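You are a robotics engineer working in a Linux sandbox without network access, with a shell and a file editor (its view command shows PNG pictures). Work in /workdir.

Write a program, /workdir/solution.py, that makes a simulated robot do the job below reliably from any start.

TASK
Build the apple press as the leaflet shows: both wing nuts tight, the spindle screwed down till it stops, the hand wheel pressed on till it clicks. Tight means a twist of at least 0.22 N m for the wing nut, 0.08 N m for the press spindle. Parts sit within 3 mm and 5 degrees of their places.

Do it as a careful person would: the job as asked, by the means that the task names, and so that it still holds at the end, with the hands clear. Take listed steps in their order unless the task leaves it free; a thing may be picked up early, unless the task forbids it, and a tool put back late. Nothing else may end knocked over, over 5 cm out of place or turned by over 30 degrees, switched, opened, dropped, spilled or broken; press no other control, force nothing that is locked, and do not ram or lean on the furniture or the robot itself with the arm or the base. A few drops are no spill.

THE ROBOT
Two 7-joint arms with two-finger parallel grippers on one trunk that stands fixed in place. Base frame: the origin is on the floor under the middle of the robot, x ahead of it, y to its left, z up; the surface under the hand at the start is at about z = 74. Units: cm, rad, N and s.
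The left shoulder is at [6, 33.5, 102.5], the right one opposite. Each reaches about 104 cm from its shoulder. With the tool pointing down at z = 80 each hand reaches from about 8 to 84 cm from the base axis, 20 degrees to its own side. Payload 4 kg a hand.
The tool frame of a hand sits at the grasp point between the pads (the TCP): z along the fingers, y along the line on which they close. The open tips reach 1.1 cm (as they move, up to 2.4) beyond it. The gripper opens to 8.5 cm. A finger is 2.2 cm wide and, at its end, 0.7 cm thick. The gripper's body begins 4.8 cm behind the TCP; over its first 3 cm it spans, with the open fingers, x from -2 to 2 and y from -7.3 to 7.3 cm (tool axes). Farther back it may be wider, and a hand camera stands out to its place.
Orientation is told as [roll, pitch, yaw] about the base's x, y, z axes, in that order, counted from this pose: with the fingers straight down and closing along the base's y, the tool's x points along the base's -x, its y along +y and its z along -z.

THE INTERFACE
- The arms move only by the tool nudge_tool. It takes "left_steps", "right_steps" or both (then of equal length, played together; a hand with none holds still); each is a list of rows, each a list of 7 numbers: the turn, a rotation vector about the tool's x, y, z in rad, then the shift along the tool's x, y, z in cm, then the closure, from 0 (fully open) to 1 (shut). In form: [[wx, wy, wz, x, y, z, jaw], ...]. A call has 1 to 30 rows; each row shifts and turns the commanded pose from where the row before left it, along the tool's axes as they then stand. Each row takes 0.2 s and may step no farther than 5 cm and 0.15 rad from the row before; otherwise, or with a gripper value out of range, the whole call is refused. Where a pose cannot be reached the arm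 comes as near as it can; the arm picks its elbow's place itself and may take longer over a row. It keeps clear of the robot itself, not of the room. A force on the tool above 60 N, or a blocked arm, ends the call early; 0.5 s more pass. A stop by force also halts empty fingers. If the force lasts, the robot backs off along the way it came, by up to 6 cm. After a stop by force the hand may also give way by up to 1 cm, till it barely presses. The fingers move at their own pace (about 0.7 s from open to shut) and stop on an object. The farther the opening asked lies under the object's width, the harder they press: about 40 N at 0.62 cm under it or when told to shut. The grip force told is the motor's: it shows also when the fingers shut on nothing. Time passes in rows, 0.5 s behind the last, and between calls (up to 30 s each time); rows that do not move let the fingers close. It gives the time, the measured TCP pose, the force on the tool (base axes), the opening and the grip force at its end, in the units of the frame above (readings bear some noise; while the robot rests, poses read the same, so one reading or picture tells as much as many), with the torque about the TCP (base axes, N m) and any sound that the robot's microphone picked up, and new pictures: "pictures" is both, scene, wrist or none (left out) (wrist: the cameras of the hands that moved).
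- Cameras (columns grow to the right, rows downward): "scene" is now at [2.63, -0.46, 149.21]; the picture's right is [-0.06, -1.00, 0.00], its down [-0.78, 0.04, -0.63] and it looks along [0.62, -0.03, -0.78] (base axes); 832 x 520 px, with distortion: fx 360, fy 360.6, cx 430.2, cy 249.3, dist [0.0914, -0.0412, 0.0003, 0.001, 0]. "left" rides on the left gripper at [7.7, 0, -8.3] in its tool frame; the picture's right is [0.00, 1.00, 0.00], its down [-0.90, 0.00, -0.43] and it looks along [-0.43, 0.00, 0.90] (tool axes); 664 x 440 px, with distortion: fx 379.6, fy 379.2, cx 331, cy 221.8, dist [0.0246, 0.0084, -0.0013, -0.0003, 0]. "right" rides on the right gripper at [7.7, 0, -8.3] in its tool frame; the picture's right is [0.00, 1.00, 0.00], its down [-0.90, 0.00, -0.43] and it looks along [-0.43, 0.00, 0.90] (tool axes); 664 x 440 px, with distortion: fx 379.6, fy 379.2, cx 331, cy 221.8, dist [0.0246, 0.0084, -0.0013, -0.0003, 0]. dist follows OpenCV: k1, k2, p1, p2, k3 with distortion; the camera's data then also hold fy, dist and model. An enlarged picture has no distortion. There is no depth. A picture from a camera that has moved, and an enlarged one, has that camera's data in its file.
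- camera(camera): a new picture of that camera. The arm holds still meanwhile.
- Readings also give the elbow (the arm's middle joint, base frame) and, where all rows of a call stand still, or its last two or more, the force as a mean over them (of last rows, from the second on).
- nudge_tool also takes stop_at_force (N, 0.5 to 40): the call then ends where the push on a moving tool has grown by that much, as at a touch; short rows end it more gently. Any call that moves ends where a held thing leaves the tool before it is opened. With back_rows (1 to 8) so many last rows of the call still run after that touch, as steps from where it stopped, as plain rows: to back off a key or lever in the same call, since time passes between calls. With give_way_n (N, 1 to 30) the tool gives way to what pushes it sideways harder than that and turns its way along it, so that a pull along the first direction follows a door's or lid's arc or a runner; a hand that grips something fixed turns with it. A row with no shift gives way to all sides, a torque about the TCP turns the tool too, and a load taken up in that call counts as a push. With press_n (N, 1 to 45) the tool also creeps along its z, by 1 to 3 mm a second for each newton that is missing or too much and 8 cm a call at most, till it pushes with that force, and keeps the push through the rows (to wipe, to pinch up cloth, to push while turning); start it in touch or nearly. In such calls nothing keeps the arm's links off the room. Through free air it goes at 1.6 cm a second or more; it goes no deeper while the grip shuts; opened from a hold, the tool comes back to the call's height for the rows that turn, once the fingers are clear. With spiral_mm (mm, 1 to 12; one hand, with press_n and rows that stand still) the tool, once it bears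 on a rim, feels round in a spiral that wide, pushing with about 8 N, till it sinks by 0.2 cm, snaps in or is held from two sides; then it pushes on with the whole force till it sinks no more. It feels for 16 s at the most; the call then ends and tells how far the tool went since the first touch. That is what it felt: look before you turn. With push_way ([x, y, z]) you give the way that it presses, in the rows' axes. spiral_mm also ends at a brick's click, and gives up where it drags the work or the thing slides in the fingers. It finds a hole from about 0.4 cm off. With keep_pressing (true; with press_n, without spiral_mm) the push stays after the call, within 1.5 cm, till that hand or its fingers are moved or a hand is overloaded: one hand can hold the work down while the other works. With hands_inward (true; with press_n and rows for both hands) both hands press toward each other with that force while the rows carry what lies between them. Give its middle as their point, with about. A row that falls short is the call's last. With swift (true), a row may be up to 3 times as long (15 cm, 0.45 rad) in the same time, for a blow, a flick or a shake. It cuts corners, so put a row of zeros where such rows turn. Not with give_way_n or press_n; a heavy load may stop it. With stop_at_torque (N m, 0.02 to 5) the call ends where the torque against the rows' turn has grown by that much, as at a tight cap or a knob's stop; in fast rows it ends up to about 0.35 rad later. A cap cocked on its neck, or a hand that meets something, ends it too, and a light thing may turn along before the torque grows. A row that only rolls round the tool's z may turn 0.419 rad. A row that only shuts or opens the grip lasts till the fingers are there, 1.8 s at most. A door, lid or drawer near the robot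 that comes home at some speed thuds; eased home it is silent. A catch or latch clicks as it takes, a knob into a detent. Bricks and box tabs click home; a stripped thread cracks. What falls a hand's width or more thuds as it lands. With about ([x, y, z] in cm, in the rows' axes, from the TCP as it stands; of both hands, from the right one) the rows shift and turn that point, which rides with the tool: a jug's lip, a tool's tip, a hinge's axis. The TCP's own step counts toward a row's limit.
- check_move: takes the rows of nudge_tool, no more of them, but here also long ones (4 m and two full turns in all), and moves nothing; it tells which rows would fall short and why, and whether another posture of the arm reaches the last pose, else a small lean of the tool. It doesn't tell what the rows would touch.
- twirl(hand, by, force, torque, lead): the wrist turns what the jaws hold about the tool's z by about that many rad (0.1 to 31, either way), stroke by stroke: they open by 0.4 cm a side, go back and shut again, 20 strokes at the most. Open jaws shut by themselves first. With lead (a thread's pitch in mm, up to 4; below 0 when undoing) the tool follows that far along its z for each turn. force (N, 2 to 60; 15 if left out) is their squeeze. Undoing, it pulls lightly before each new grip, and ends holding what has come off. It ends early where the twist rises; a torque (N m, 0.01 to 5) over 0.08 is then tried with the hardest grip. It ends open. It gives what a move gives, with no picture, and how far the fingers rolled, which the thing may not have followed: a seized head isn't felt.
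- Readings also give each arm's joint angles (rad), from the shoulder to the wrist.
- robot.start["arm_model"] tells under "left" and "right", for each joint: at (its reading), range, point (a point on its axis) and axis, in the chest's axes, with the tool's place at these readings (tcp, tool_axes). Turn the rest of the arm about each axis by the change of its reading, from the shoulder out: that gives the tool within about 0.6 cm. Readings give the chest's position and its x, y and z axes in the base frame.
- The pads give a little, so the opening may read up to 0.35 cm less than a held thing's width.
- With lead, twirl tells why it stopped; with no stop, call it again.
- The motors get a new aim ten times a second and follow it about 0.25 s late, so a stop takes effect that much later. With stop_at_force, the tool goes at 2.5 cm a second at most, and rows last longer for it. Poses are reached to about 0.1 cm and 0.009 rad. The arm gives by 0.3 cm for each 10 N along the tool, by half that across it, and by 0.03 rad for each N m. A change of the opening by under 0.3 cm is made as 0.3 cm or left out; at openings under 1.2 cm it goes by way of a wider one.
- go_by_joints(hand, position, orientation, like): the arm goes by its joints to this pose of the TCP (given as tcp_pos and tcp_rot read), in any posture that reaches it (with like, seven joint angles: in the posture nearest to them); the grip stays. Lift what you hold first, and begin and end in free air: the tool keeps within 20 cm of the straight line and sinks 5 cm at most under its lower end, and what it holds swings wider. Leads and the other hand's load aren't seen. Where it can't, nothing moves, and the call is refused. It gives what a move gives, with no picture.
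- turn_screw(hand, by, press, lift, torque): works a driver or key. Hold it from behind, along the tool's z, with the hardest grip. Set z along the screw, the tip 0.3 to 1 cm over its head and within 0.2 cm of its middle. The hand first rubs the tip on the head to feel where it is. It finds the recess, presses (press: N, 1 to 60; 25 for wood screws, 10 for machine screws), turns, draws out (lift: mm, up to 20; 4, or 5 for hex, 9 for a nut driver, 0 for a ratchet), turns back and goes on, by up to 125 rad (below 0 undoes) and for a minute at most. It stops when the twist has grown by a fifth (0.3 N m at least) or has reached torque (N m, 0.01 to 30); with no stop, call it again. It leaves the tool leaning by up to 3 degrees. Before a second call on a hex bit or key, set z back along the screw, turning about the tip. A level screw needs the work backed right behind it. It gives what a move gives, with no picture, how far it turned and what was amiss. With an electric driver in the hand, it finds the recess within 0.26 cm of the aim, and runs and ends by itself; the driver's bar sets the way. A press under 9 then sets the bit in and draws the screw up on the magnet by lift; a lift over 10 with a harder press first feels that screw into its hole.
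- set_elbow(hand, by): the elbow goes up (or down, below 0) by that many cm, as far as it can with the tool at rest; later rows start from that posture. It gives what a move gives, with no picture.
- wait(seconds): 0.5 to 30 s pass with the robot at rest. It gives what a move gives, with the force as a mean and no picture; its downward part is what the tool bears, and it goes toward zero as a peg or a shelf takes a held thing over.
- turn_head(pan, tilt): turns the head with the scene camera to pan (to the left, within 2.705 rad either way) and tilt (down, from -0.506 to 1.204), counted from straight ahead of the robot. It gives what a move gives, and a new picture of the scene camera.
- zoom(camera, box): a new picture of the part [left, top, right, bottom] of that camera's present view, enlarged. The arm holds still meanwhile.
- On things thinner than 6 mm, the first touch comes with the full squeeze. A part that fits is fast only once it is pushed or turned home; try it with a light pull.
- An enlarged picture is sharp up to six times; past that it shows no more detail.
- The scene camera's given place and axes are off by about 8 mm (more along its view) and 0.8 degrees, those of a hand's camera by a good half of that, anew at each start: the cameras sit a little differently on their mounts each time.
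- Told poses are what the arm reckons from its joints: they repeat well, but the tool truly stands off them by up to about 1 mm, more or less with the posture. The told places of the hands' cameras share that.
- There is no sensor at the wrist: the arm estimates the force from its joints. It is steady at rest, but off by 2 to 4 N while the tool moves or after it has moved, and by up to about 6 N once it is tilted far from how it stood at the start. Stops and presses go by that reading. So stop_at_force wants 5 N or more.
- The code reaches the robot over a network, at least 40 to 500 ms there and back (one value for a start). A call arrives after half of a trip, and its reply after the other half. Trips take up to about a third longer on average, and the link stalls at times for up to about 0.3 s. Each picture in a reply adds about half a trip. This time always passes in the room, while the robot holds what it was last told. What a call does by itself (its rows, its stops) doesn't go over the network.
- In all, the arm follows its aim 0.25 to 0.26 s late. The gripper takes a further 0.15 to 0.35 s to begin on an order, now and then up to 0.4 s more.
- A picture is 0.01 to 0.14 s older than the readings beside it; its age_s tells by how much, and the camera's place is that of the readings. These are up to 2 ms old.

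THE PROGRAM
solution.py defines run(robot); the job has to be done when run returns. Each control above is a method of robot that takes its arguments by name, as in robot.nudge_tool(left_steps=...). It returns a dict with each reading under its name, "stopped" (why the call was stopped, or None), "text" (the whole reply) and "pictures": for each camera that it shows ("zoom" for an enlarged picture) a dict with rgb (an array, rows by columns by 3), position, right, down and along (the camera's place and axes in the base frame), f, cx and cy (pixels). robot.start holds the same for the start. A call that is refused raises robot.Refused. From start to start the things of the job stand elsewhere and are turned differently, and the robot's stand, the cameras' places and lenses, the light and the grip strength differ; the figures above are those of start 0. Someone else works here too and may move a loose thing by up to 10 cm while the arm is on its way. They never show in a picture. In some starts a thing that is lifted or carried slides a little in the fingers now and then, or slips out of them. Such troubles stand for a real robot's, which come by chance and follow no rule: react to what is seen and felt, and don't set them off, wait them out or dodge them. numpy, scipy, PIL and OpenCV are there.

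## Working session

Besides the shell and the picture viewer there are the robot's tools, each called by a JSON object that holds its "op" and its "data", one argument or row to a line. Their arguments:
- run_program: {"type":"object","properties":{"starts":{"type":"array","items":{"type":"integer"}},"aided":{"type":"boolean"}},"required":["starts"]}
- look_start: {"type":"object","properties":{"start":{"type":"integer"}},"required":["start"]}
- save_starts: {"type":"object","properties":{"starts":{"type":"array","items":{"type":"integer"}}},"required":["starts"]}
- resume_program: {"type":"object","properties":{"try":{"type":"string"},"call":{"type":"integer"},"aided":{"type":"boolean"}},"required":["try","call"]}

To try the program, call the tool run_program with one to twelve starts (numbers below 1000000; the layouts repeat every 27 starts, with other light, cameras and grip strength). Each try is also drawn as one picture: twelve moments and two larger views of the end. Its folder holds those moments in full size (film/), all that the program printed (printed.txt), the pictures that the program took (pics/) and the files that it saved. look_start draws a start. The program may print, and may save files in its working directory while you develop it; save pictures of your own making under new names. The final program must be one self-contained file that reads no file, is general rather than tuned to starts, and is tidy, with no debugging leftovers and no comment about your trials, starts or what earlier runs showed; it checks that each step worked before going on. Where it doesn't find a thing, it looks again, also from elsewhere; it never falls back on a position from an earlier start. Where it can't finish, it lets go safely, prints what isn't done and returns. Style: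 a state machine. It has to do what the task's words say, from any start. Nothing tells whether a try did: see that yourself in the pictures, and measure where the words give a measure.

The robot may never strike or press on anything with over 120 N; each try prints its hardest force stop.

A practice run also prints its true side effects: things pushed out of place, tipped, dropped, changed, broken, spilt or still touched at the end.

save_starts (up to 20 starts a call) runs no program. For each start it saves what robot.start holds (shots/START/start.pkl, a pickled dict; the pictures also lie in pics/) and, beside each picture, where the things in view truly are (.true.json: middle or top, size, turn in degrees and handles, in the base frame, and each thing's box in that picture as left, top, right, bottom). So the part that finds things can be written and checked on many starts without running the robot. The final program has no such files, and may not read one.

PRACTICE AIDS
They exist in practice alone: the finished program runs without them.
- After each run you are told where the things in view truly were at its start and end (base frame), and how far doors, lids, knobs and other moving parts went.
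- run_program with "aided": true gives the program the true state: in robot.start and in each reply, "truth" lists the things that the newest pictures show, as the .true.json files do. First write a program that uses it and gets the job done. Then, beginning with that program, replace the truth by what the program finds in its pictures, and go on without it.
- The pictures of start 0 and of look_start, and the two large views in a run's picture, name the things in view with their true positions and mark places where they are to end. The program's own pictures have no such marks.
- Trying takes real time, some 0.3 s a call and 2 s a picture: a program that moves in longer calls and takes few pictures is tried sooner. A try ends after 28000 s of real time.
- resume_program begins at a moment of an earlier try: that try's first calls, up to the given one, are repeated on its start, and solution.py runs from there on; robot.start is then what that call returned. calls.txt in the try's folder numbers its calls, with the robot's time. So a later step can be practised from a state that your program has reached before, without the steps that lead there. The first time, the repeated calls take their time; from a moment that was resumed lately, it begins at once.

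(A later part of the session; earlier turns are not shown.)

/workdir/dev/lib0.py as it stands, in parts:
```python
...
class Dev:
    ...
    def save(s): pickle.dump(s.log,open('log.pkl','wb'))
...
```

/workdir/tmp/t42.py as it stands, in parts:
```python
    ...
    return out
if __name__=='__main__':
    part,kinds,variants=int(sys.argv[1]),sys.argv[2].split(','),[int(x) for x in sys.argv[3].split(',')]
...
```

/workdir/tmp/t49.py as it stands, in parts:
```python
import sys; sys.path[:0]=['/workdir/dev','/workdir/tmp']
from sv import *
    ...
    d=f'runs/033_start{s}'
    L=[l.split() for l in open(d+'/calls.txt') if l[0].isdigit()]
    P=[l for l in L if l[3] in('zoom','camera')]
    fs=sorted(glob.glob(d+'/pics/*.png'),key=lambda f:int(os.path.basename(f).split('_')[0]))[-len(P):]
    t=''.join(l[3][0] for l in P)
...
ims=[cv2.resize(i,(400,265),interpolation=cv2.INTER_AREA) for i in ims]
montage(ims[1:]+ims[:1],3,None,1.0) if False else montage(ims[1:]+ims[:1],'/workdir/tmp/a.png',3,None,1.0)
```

View /workdir/runs/035_start142/film.png

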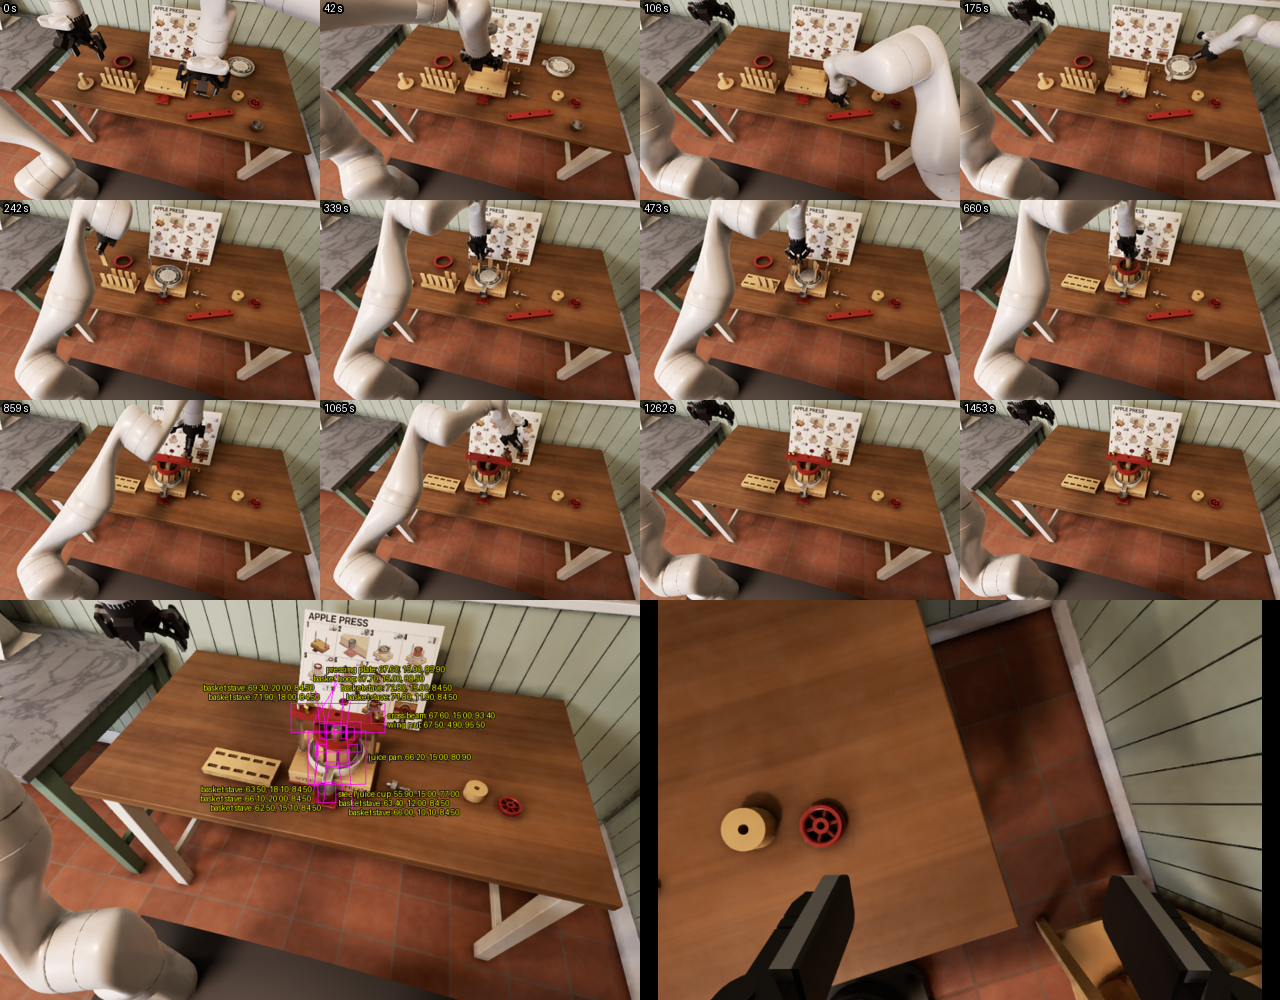

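View /workdir/runs/035_start148/film.png

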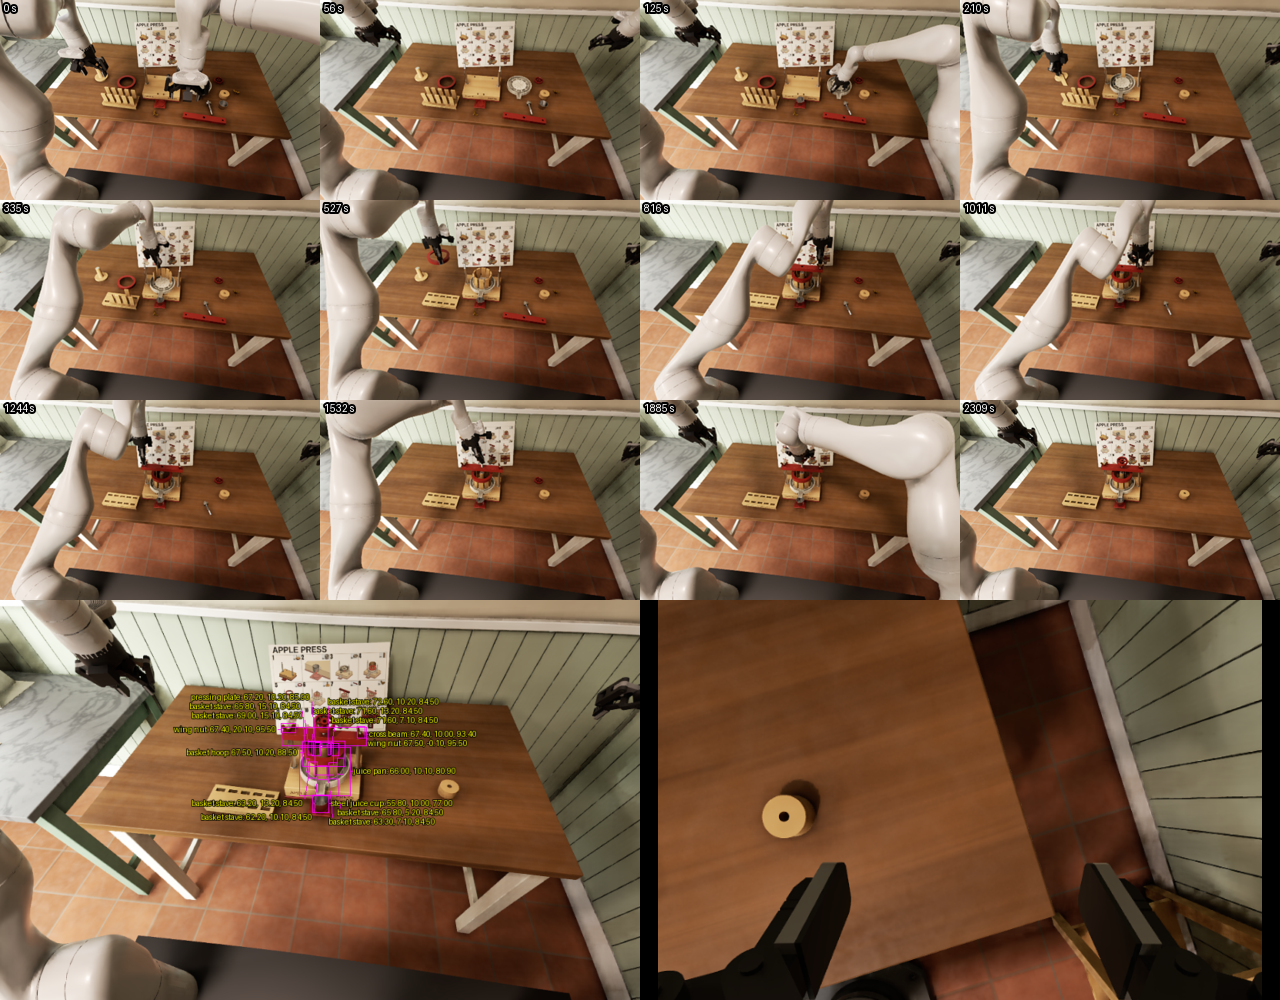

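```bash
cd /workdir && head -5 runs/035_start142/calls.txt && grep -c . runs/035_start142/calls.txt && ls runs/035_start142/pics | wc -l && ls runs/035_start142/pics | sort -n | tail -5 && cat > tmp/pm.py <<'E'
import sys,os,glob,json; sys.path[:0]=['/workdir/dev','/workdir/tmp']
import numpy as np, cv2
from PIL import Image
def pics(d):
    L=[l.split() for l in open(d+'/calls.txt') if l[0].isdigit()]
    P=[l for l in L if l[3] in('zoom','camera')]
    fs=sorted(glob.glob(d+'/pics/*.png'),key=lambda f:int(os.path.basename(f).split('_')[0]))[-len(P):]
    return L,[(int(p[0].rstrip(':')),float(p[1]),p[3],f) for p,f in zip(P,fs)]
def sheet(items,out='/workdir/tmp/a.png',cols=4,w=320):
    ims=[]
    for c,t,k,f in items:
        im=np.array(Image.open(f).convert('RGB')); h=int(w*440/664)
        s=min(w/im.shape[1],h/im.shape[0]); im=cv2.resize(im,None,fx=s,fy=s,interpolation=cv2.INTER_AREA)
        o=np.zeros((h,w,3),np.uint8); o[:im.shape[0],:im.shape[1]]=im[:h,:w]
        cv2.putText(o,f'{c} {t:.0f}s',(2,12),0,0.45,(0,255,255),1); ims.append(o)
    while len(ims)%cols: ims.append(0*ims[0])
    Image.fromarray(np.vstack([np.hstack(ims[i:i+cols]) for i in range(0,len(ims),cols)])).save(out)
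if __name__=='__main__':
    L,P=pics(glob.glob('/workdir/runs/'+sys.argv[1])[0]); a,b=int(sys.argv[2]),int(sys.argv[3])
    sel=[p for p in P if a<=p[0]<=b]; print(len(sel))
    sheet(sel[:int(os.environ.get('N',24))],cols=int(os.environ.get('C',4)),w=int(os.environ.get('W',320)))
E
awk '$4!="nudge_tool" && $4!="check_move"' runs/035_start142/calls.txt | awk '{printf "%s %s %s | ", $1,$2,substr($4,1,2)}' | tail -c 2500
```

```text
1 1.3 s nudge_tool
2 2.1 s nudge_tool
3 9.3 s go_by_joints
4 11.3 s nudge_tool
5 11.3 s zoom
731
400
783_right.png
785_right.json
785_right.png
787_right.json
787_right.png
7 303.6 zo | 160 309.9 zo | 163 314.4 zo | 170 328.7 zo | 175 338.6 zo | 177 340.8 zo | 180 347.6 zo | 183 352.1 zo | 190 365.7 zo | 195 375.7 zo | 197 377.3 zo | 200 383.3 zo | 203 387.6 zo | 211 402.8 zo | 216 412.5 zo | 218 413.8 zo | 221 421.2 zo | 224 425.6 zo | 230 438.7 zo | 235 448.3 zo | 237 449.8 zo | 240 456.4 zo | 243 460.8 zo | 249 471.5 zo | 254 480.9 zo | 256 482.2 zo | 259 487.0 zo | 262 491.4 zo | 268 504.1 zo | 273 513.7 zo | 275 515.1 zo | 277 520.7 zo | 280 524.9 zo | 286 534.5 zo | 291 543.9 zo | 293 545.5 zo | 295 547.8 zo | 298 552.0 zo | 306 567.1 zo | 321 591.1 zo | 323 592.4 zo | 328 600.0 zo | 331 604.4 ca | 338 615.4 ca | 343 625.0 ca | 345 626.4 zo | 348 633.9 zo | 351 638.3 zo | 358 650.5 zo | 365 670.2 zo | 367 671.7 zo | 369 674.9 ca | 371 677.7 ca | 374 684.6 zo | 377 689.0 zo | 384 698.6 ca | 386 701.4 ca | 390 712.2 ca | 393 716.5 ca | 399 725.5 ca | 405 738.2 ca | 407 739.7 ca | 411 748.7 zo | 414 752.9 zo | 420 764.4 zo | 425 772.6 zo | 427 774.1 zo | 429 781.8 go | 431 785.3 zo | 433 789.3 zo | 440 801.6 zo | 442 806.7 zo | 449 818.6 zo | 451 823.8 zo | 458 835.8 zo | 460 840.9 zo | 467 852.7 zo | 469 858.1 zo | 476 871.0 zo | 478 876.2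 zo | 485 888.2 zo | 487 893.3 zo | 495 909.8 zo | 497 914.9 zo | 505 935.4 zo | 507 940.6 zo | 515 960.0 zo | 517 965.3 zo | 525 981.9 zo | 527 986.8 zo | 535 1003.5 zo | 537 1008.5 zo | 545 1027.2 zo | 547 1032.1 zo | 576 1066.2 zo | 579 1071.0 zo | 585 1084.2 zo | 596 1100.5 zo | 598 1102.1 zo | 602 1109.8 ca | 604 1112.9 ca | 606 1114.9 ca | 608 1116.7 ca | 610 1136.9 ca | 612 1139.9 ca | 614 1143.3 ca | 616 1146.3 ca | 618 1150.9 go | 620 1152.6 ca | 622 1154.8 ca | 624 1158.3 ca | 626 1161.3 ca | 629 1169.4 ca | 631 1171.8 ca | 633 1175.2 ca | 635 1178.2 ca | 638 1183.1 ca | 640 1185.4 ca | 642 1188.1 ca | 644 1190.3 ca | 646 1199.9 go | 648 1202.1 ca | 650 1205.1 ca | 652 1208.5 ca | 654 1210.8 ca | 656 1217.2 go | 658 1218.7 ca | 660 1221.7 ca | 662 1225.1 ca | 664 1228.1 ca | 667 1265.5 ca | 669 1269.1 ca | 671 1271.0 ca | 673 1272.8 ca | 675 1291.6 ca | 677 1293.8 ca | 679 1296.5 ca | 681 1299.5 ca | 683 1304.5 go | 685 1306.9 ca | 687 1309.1 ca | 689 1312.5 ca | 691 1315.5 ca | 693 1345.3 go | 695 1346.7 ca | 697 1349.1 ca | 699 1352.5 ca | 701 1355.5 ca | 704 1360.2 ca | 706 1362.6 ca | 708 1365.2 ca | 710 1367.6 ca | 713 1395.9 ca | 715 1398.9 ca | 717 1402.3 ca | 719 1405.3 ca | 721 1410.8 go | 723 1413.4 ca | 725 1416.4 ca | 727 1419.8 ca | 729 1422.7 ca | 731 1453.2 go | 
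```

```bash
cd /workdir && awk '$4!="nudge_tool" && $4!="check_move"' runs/035_start148/calls.txt | awk '{printf "%s %s %s | ", $1,$2,substr($4,1,2)}' | tail -c 1800; echo; tail -3 runs/035_start148/calls.txt; ls runs/035_start148/film
```

```text
668 1297.7 zo | 675 1310.2 zo | 677 1315.5 zo | 684 1327.9 zo | 686 1333.1 zo | 713 1371.2 go | 716 1375.4 zo | 719 1380.0 zo | 725 1393.4 zo | 731 1404.8 zo | 733 1408.5 zo | 735 1415.8 go | 737 1419.2 zo | 739 1422.3 zo | 741 1426.0 zo | 746 1434.5 zo | 748 1438.3 zo | 753 1446.8 zo | 755 1450.5 zo | 760 1459.3 zo | 762 1463.0 zo | 767 1472.1 zo | 769 1475.8 zo | 774 1484.4 zo | 776 1488.2 zo | 781 1496.9 zo | 783 1500.7 zo | 788 1508.9 zo | 790 1512.7 zo | 795 1521.8 zo | 797 1525.5 zo | 802 1533.7 zo | 804 1537.5 zo | 809 1547.3 zo | 811 1551.0 zo | 816 1559.0 zo | 818 1562.8 zo | 823 1571.2 zo | 825 1574.9 zo | 830 1583.6 zo | 832 1587.3 zo | 837 1596.7 zo | 839 1600.5 zo | 844 1609.4 zo | 846 1613.1 zo | 851 1622.0 zo | 853 1625.7 zo | 858 1634.9 zo | 860 1638.6 zo | 865 1647.3 zo | 867 1651.0 zo | 872 1660.1 zo | 874 1663.8 zo | 879 1673.7 zo | 881 1677.4 zo | 886 1686.3 zo | 888 1690.0 zo | 893 1699.0 zo | 895 1702.8 zo | 900 1714.7 zo | 902 1718.5 zo | 921 1746.0 zo | 924 1750.7 zo | 930 1760.8 zo | 965 1821.2 zo | 970 1830.6 zo | 972 1832.4 zo | 974 1836.9 zo | 977 1842.2 zo | 983 1854.4 zo | 1018 1916.9 zo | 1023 1926.6 zo | 1025 1928.2 zo | 1027 1932.1 zo | 1030 1936.5 zo | 1036 1947.0 zo | 1071 2005.4 zo | 1076 2015.5 zo | 1078 2017.3 zo | 1080 2023.3 zo | 1083 2028.0 zo | 1089 2038.5 zo | 1116 2086.7 zo | 1118 2088.3 zo | 1121 2100.8 go | 1123 2105.2 ca | 1125 2108.5 ca | 1128 2114.2 ca | 1130 2116.1 ca | 1132 2134.3 ca | 1134 2136.8 ca | 1136 2139.7 ca | 1138 2142.3 ca | 1141 2147.2 ca | 1143 2150.4 ca | 1145 2154.2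 ca | 1147 2157.4 ca | 1150 2194.6 ca | 1152 2197.4 ca | 1154 2199.5 ca | 1156 2202.4 ca | 1158 2228.8 ca | 1160 2231.0 ca | 1162 2233.1 ca | 1164 2258.6 ca | 1166 2260.7 ca | 1168 2262.8 ca | 1170 2264.9 ca | 1172 2292.1 zo | 1175 2297.3 zo | 
1178 2302.7 s nudge_tool
1179 2303.7 s nudge_tool
1180 2308.7 s nudge_tool
00_0s.png
01_56s.png
02_125s.png
03_210s.png
04_335s.png
05_527s.png
06_816s.png
07_1011s.png
08_1244s.png
09_1532s.png
10_1885s.png
11_2309s.png
```

```bash
cd /workdir && N=16 python3 tmp/pm.py 035_start142 576 622 && cp tmp/a.png tmp/a1.png && N=20 python3 tmp/pm.py 035_start148 902 1120 && cp tmp/a.png tmp/a2.png
```

```text
15
24
```

View /workdir/tmp/a1.png

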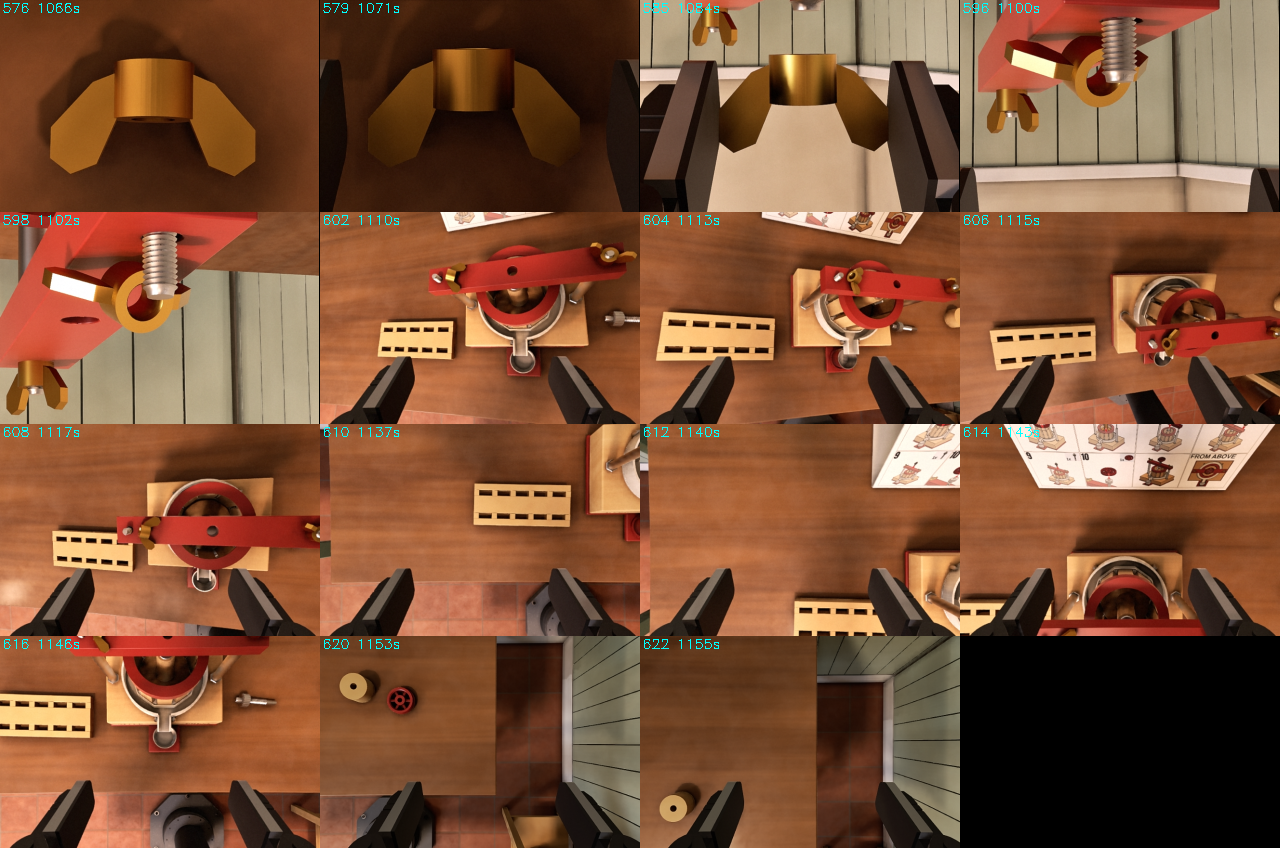

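View /workdir/tmp/a2.png

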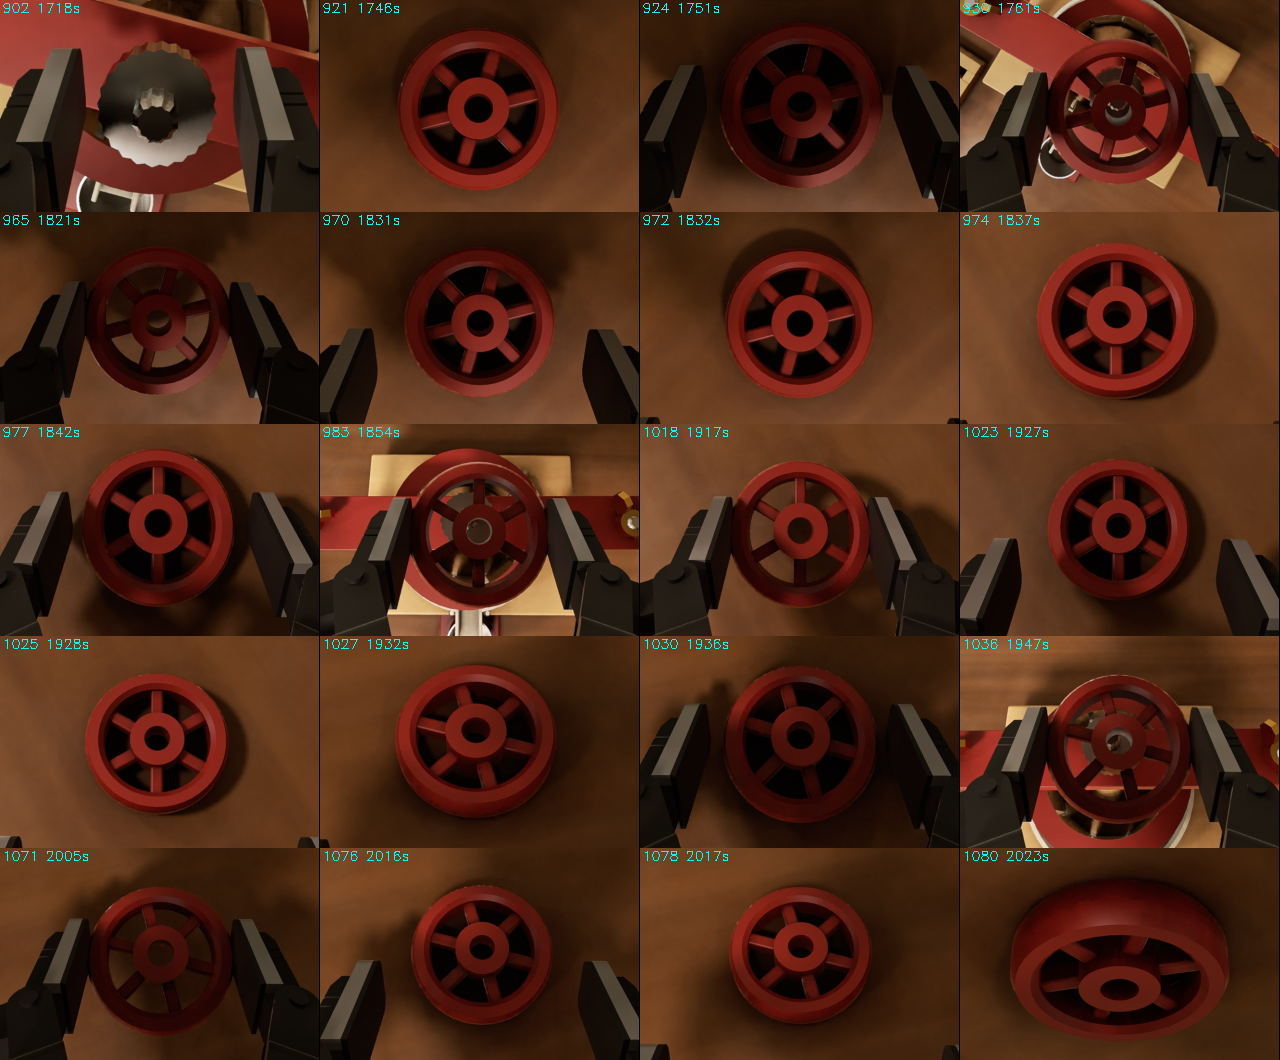

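```bash
cd /workdir && sed -n '583,597p' runs/035_start142/calls.txt | tr '\n' '|'; echo; sed -n '928,966p;1089,1117p' runs/035_start148/calls.txt | awk '{printf "%s %s %s|",$1,$2,substr($4,1,2)}'; N=12 python3 tmp/pm.py 035_start148 1083 1140 && cat src/20_shapes.py | sed -n 1,150p
```

```text
583 1081.9 s nudge_tool|584 1084.2 s nudge_tool|585 1084.2 s zoom|586 1085.4 s nudge_tool|587 1088.5 s nudge_tool|588 1089.4 s nudge_tool|589 1091.4 s nudge_tool|590 1092.5 s nudge_tool|591 1094.5 s nudge_tool|592 1095.5 s nudge_tool|593 1097.5 s nudge_tool|594 1098.9 s nudge_tool|595 1100.4 s nudge_tool|596 1100.5 s zoom|597 1102.1 s nudge_tool|
928 1759.4 nu|929 1760.7 nu|930 1760.8 zo|931 1762.7 nu|932 1765.3 nu|933 1766.5 nu|934 1768.9 nu|935 1770.0 nu|936 1772.4 nu|937 1773.7 nu|938 1776.2 nu|939 1777.3 nu|940 1779.7 nu|941 1780.7 nu|942 1783.1 nu|943 1784.3 nu|944 1786.7 nu|945 1787.7 nu|946 1790.0 nu|947 1791.0 nu|948 1793.5 nu|949 1794.5 nu|950 1796.7 nu|951 1797.8 nu|952 1800.0 nu|953 1801.1 nu|954 1803.5 nu|955 1804.5 nu|956 1806.8 nu|957 1807.9 nu|958 1810.5 nu|959 1811.7 nu|960 1814.2 nu|961 1815.0 nu|962 1816.4 nu|963 1819.4 nu|964 1821.1 nu|965 1821.2 zo|966 1822.5 nu|1089 2038.5 zo|1090 2040.1 nu|1091 2042.7 nu|1092 2044.5 nu|1093 2046.8 nu|1094 2047.9 nu|1095 2050.2 nu|1096 2051.4 nu|1097 2053.9 nu|1098 2055.0 nu|1099 2057.3 nu|1100 2058.4 nu|1101 2060.8 nu|1102 2061.9 nu|1103 2064.2 nu|1104 2065.3 nu|1105 2067.7 nu|1106 2068.7 nu|1107 2071.3 nu|1108 2072.4 nu|1109 2074.6 nu|1110 2075.6 nu|1111 2077.9 nu|1112 2079.7 nu|1113 2083.4 nu|1114 2084.9 nu|1115 2086.6 nu|1116 2086.7 zo|1117 2088.1 nu|12


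# ------------------------------------------------------------------------------ the shapes

class Shape:
    """Solids that take up room, and the edges, round walls and coloured spots that show."""

    def __init__(self, solids, edges=(), barrels=(), marks=()):
        self.solids, self.barrels = list(solids), list(barrels)
        self.edges = np.vstack([np.zeros((0, 6)), *edges])
        self.marks = [(tint, weight, np.asarray(points)[:, :3]) for tint, weight, points in marks]
        self.tint = marks[0][0] if marks else None
        self.skin = np.vstack([np.zeros((0, 3))] + [solid.surface(0.8) for solid in solids])
        self.middle = self.skin.mean(0) if solids else np.zeros(3)

    def placed(self, pose):
        return [solid.moved(pose) for solid in self.solids]

    def apart(self, pose, other):
        return float(np.linalg.norm(apply(pose - other, self.middle)))

    def outline(self, eye):
        return np.vstack([self.edges] + [flanks(barrel, eye) for barrel in self.barrels])


def patch(xs, ys, z, spacing):
    return np.array([(x, y, z) for x in np.arange(xs[0], xs[1] + 0.01, spacing)
                     for y in np.arange(ys[0], ys[1] + 0.01, spacing)])


def mirrored(points):
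    return [(side * x, y, z) for side in (-1, 1) for x, y, z in points]


DECK, SHOULDER, LEAD_IN, STUD_TOP = 5.6, 18.35, 21.15, 21.75
POSTS = ((0.0, -10.1), (0.0, 10.1))
PINS = ((-8.35, -1.75), (-8.35, 1.75), (6.0, -6.0), (6.0, 6.0))
SEAT = (-11.68, 0.0, 1.2)
SLOT_RADIUS, SLOT_FLOOR, GRATE = 5.23, 0.4, 2.0
STAVE_LENGTH, STAVE_FOOT = 9.0, 0.6
POCKETS = [flat(x, y, STAVE_FOOT) for x in (-2.5, 2.5) for y in (-8, -4, 0, 4, 8)]
BEAM_THICKNESS, PLATE_TOP = 2.0, 8.7
NECK, COLLAR, PEG = 6.49, 7.91, 9.11
ENTERED, SCREWED, WHEEL_TRAVEL = 17.6, 16.52, 0.4
KNURL, BOSS, HUB = 1.45, 0.75, 1.4
NUT_PITCH, SPINDLE_PITCH = 0.125, 0.175

BASE = Shape(
    [box((-8.8, 8.3), (-11.6, 11.6), (0, DECK - 0.17)), box((-9.2, 8.7), (-12, 12), (0, 0.7)),
     box((-15.1, -8.8), (-3.5, 3.5), (0, SEAT[2])), tube(2.74, (0, 1.65), 2.41, SEAT[:2]),
     *[tube(0.8, (DECK, SHOULDER), at=at) for at in POSTS], *[tube(1.1, (DECK, DECK + 0.5), at=at) for at in POSTS],
     *[tube(0.4, (SHOULDER, STUD_TOP), at=at) for at in POSTS], *[tube(0.36, (DECK, 6.8), at=at) for at in PINS]],
    [oblong((-8.8, 8.3), (-11.6, 11.6), DECK - 0.2), *[ring(0.8, SHOULDER, at) for at in POSTS],
     ring(2.74, 1.65, SEAT[:2]), ring(2.41, 1.65, SEAT[:2])],
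    [*[Barrel(0.8, (6.2, 18.2), at) for at in POSTS], *[Barrel(0.39, (18.6, 21.5), at) for at in POSTS]],
    [('wood', 1.0, patch((-8, 7.5), (-11, 11), DECK, 2.2)), ('red', 0.5, patch((-14.5, -9.5), (-3, 3), 1, 1.5)),
     ('wood', -0.5, oblong((-10, 9.5), (-12.8, 12.8), DECK, 2))])

RACK = Shape(
    [box((-4.5, 4.5), (-10.4, 10.4), (0, 2.2))], [oblong((-4.48, 4.48), (-10.4, 10.4), 2.2)], [],
    [('wood', 1.0, oblong((-4, 4), (-10, 10), 2.2, 1)), ('wood', -1.0, oblong((-5.3, 5.3), (-11.2, 11.2), 2.2, 1))])

STAND = Shape(
    [tube(2.8, (0, 3.0))], [ring(2.8, 3.0), ring(0.67, 3.0)], [],
    [('wood', 1.0, ring(1.8, 3.0)), ('wood', -0.5, ring(0.2, 3.0)), ('wood', -0.5, ring(3.8, 3.0))])

CARD = turn(Y * radians(32))
LEAFLET = Shape(
    [box((0, 0.6), (-21.2, 21.2), (0.3, 31.1)).moved(shift(X * x) @ turn(Z * yaw) @ CARD)
     for x, yaw in ((0, 0), (33, pi))],
    [moved(chain([(0, -21.2, 12), (0, -21.2, 0.2), (0, 21.2, 0.2), (0, 21.2, 12)], 0.5), CARD)], [],
    [('pale', 1.0, apply(CARD, [(0, y, z) for y in range(-20, 21, 2) for z in (1.2, 2.4, 9.4)])),
     ('pale', -1.0, patch((-1.5, -1.5), (-20, 20), 0, 2)),
     ('pale', -0.3, apply(CARD, [(0, y, z) for y in (-22.5, 22.5) for z in (1.2, 2.4, 4.7)]))])

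CUP = Shape(
    [tube(2.38, (2.7, 3.6), 2.2), tube(2.26, (1.4, 2.7), 2.1), tube(2.12, (0, 1.4))],
    [ring(2.4, 3.6), ring(2.25, 3.6), ring(2.09, 0)], [Barrel(2.1, (0.1, 3.5), flare=0.29)],
    [('pale', 0.5, np.vstack([ring(1.6, 2.5), ring(2.3, 3.6)])), ('pale', -0.5, ring(3.2, 3.6)),
     ('wood', -1.0, ring(1.6, 3.6)), ('red', -1.0, ring(2.3, 3.6))])

PAN_SECTOR = np.vstack([*[stroke((r, -w, GRATE), (r, w, GRATE), 0.3) for r, w in ((6.08, 1.8), (4.58, 1.2))],
                        stroke((5.88, -1.1, GRATE), (5.88, 1.1, GRATE), 0.4)])
PAN = Shape(
    [tube(8.0, (0, 2.6), 7.65), tube(8.0, (0, 0.5)), tube(6.2, (0, GRATE)), box((7.9, 10.8), (-1.3, 1.3), (0, 2.0))],
    [ring(8.01, 2.6, spacing=0.35, gap=0.2), ring(7.66, 2.6, spacing=0.35, gap=0.2), around(PAN_SECTOR, 10),
     *[stroke((8.3, y, 2.0), (10.7, y, 2.0), 0.15) for y in (-1.3, 1.3)]], [],
    [('pale', 1.0, np.vstack([ring(3.0, GRATE, spacing=1), ring(7.4, 2.6, spacing=2)])),
     ('pale', 0.5, patch((8.6, 10.4), (-0.8, 0.8), 1.5, 0.8)), ('pale', -1.0, ring(8.8, 2.6, spacing=1, gap=0.3))])

STAVE = Shape(
    [box((-0.45, 0.45), (-1.3, 1.3), (0.2, 8.8)), box((-0.3, 0.3), (-1.15, 1.15), (0, STAVE_LENGTH))],
    [*[oblong((-0.3, 0.3), (-1.15, 1.15), z, 0.1) for z in (0, STAVE_LENGTH)],
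     *[oblong((-0.45, 0.45), (-1.3, 1.3), z, 0.1) for z in (0.2, 8.8)],
     *[stroke((x, y, 0.3), (x, y, 8.7), 0.2) for x in (-0.45, 0.45) for y in (-1.3, 1.3)]], [],
    [('wood', 1.0, [(0.45, y, z + 0.5) for y in (-0.9, 0.9) for z in range(9)])])

STANDING = np.vstack([oblong((-0.45, 0.45), (-1.3, 1.3), 8.8, 0.2),
                      *[stroke((x, y, 2.0), (x, y, 8.7), 0.7) for x in (-0.45, 0.45) for y in (-1.3, 1.3)]])
FULL_RACK = Shape(RACK.solids + [solid for pocket in POCKETS for solid in STAVE.placed(pocket)],
                  [RACK.edges, *[moved(STANDING, pocket) for pocket in POCKETS]], [], RACK.marks)

HOOP = Shape(
    [tube(6.25, (0, 1.8), 5.9), tube(6.25, (1.4, 1.8), 4.65)], [ring(6.25, 1.8), ring(4.65, 1.8)], [],
    [('red', 1.0, ring(5.45, 1.8, spacing=1)), ('red', -0.5, ring(3.5, 1.8, spacing=1)),
     ('red', -0.5, ring(7.2, 1.8, spacing=1))])

PLATE = Shape(
    [tube(4.44, (0, 1.07)), tube(1.39, (1.07, 8.5)), tube(1.04, (8.5, PLATE_TOP))],
    [ring(4.44, 1.05), ring(1.36, 8.52), ring(1.04, PLATE_TOP, spacing=0.12)], [Barrel(1.39, (2.4, 8.2))],
    [('wood', 1.0, ring(3.4, 1.2, spacing=1)), ('wood', -1.0, ring(5.3, 1.2, spacing=1))])

TOPS = {'base': Shape(BASE.solids, [ring(0.8, SHOULDER, at, 0.1) for at in POSTS],
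                      [*[Barrel(0.8, (13, 18.2), at) for at in POSTS], *BASE.barrels[2:]]),
        'plate': Shape(PLATE.solids, [ring(1.36, 8.52, spacing=0.1), ring(1.04, PLATE_TOP, spacing=0.1)],
                       [Barrel(1.39, (6.5, 8.2))])}

BEAM = Shape(
    [box((-1.7, 1.7), (-11.8, 11.8), (0, BEAM_THICKNESS))],
    [*[np.vstack([oblong((-1.7, 1.7), (-11.8, 11.8), z), ring(0.65, z), *[ring(0.465, z, at) for at in POSTS]])
       for z in (0, BEAM_THICKNESS)],
     *[stroke((x, y, 0), (x, y, BEAM_THICKNESS), 0.15) for x in (-1.7, 1.7) for y in (-11.8, 11.8)]], [],
    [('red', 1.0, patch((-1.1, 1.1), (-11, 11), BEAM_THICKNESS, 2.2)),
     ('red', -1.0, oblong((-2.8, 2.8), (-12.8, 12.8), BEAM_THICKNESS, 1.5))])

WING = ((0.75, 0.2), (1.2, 0.4), (2.0, 1.3), (2.0, 1.9), (1.6, 2.2), (1.1, 2.0), (0.72, 1.1))
NUT = Shape(
    [tube(BOSS, (0, 1.1), 0.43),
     *both_sides([box((1.1, 1.98), (-0.2, 0.2), (1.3, 2.0)), box((0.7, 1.3), (-0.2, 0.2), (0.5, 1.3))])],
    [around(np.vstack([chain([(x, y, z) for x, z in WING], 0.1) for y in (-0.2, 0.2)]), 2),
     around(np.vstack([stroke((x, -0.16, z), (x, 0.16, z), 0.08) for x, z in WING[3:6]]), 2),
     ring(0.8, 0, spacing=0.15), ring(0.8, 1.1, spacing=0.08), ring(0.43, 1.1, spacing=0.08)], [],
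    [('brass', 1.0, mirrored([(0.3, 0, 0.55), (1.15, 0, 1.0), (1.5, 0, 1.5), (1.5, 0, 1.85)])),
     ('brass', -1.0, mirrored([(0.2, 0, 1.9), (1.8, 0, 0.2), (2.6, 0, 1.6), (0.4, 0, -0.6)]))])

SPINDLE = Shape(
    [tube(0.57, (0, NECK)), tube(KNURL - 0.04, (NECK, COLLAR)), tube(0.48, (COLLAR, PEG))],
    [ring(KNURL - 0.04, NECK, spacing=0.15), ring(KNURL - 0.04, COLLAR, spacing=0.15), ring(0.38, PEG), ring(0.56, 0)],
    [Barrel(0.56, (0.2, 2.4)), Barrel(0.6, (2.8, NECK)), Barrel(KNURL, (NECK, COLLAR)),
     Barrel(0.52, (COLLAR, PEG - 0.3))],
    [('pale', 1.0, [(0, 0, z) for z in np.arange(0.5, PEG, 0.5)] + [(x, 0, 7.1) for x in (-0.9, -0.5, 0.5, 0.9)] * 2),
     ('pale', -1.0, mirrored([(1.3, 0, z) for z in (0.5, 2, 3.5, 5, 8.7)]) + [(0, 0, -0.7), (0, 0, PEG + 0.7)])])

WHEEL = Shape(
    [tube(2.85, (0, 1.4), 2.15), tube(1.1, (0, 1.4), 0.52)],
    [ring(2.85, 0.9), ring(2.2, 1.3), ring(1.1, 1.4), ring(0.52, 1.4)], [],
    [('red', 1.0, np.vstack([ring(2.5, 1.4), ring(0.85, 1.4)])), ('red', -1.0, ring(3.7, 1.4))])
```

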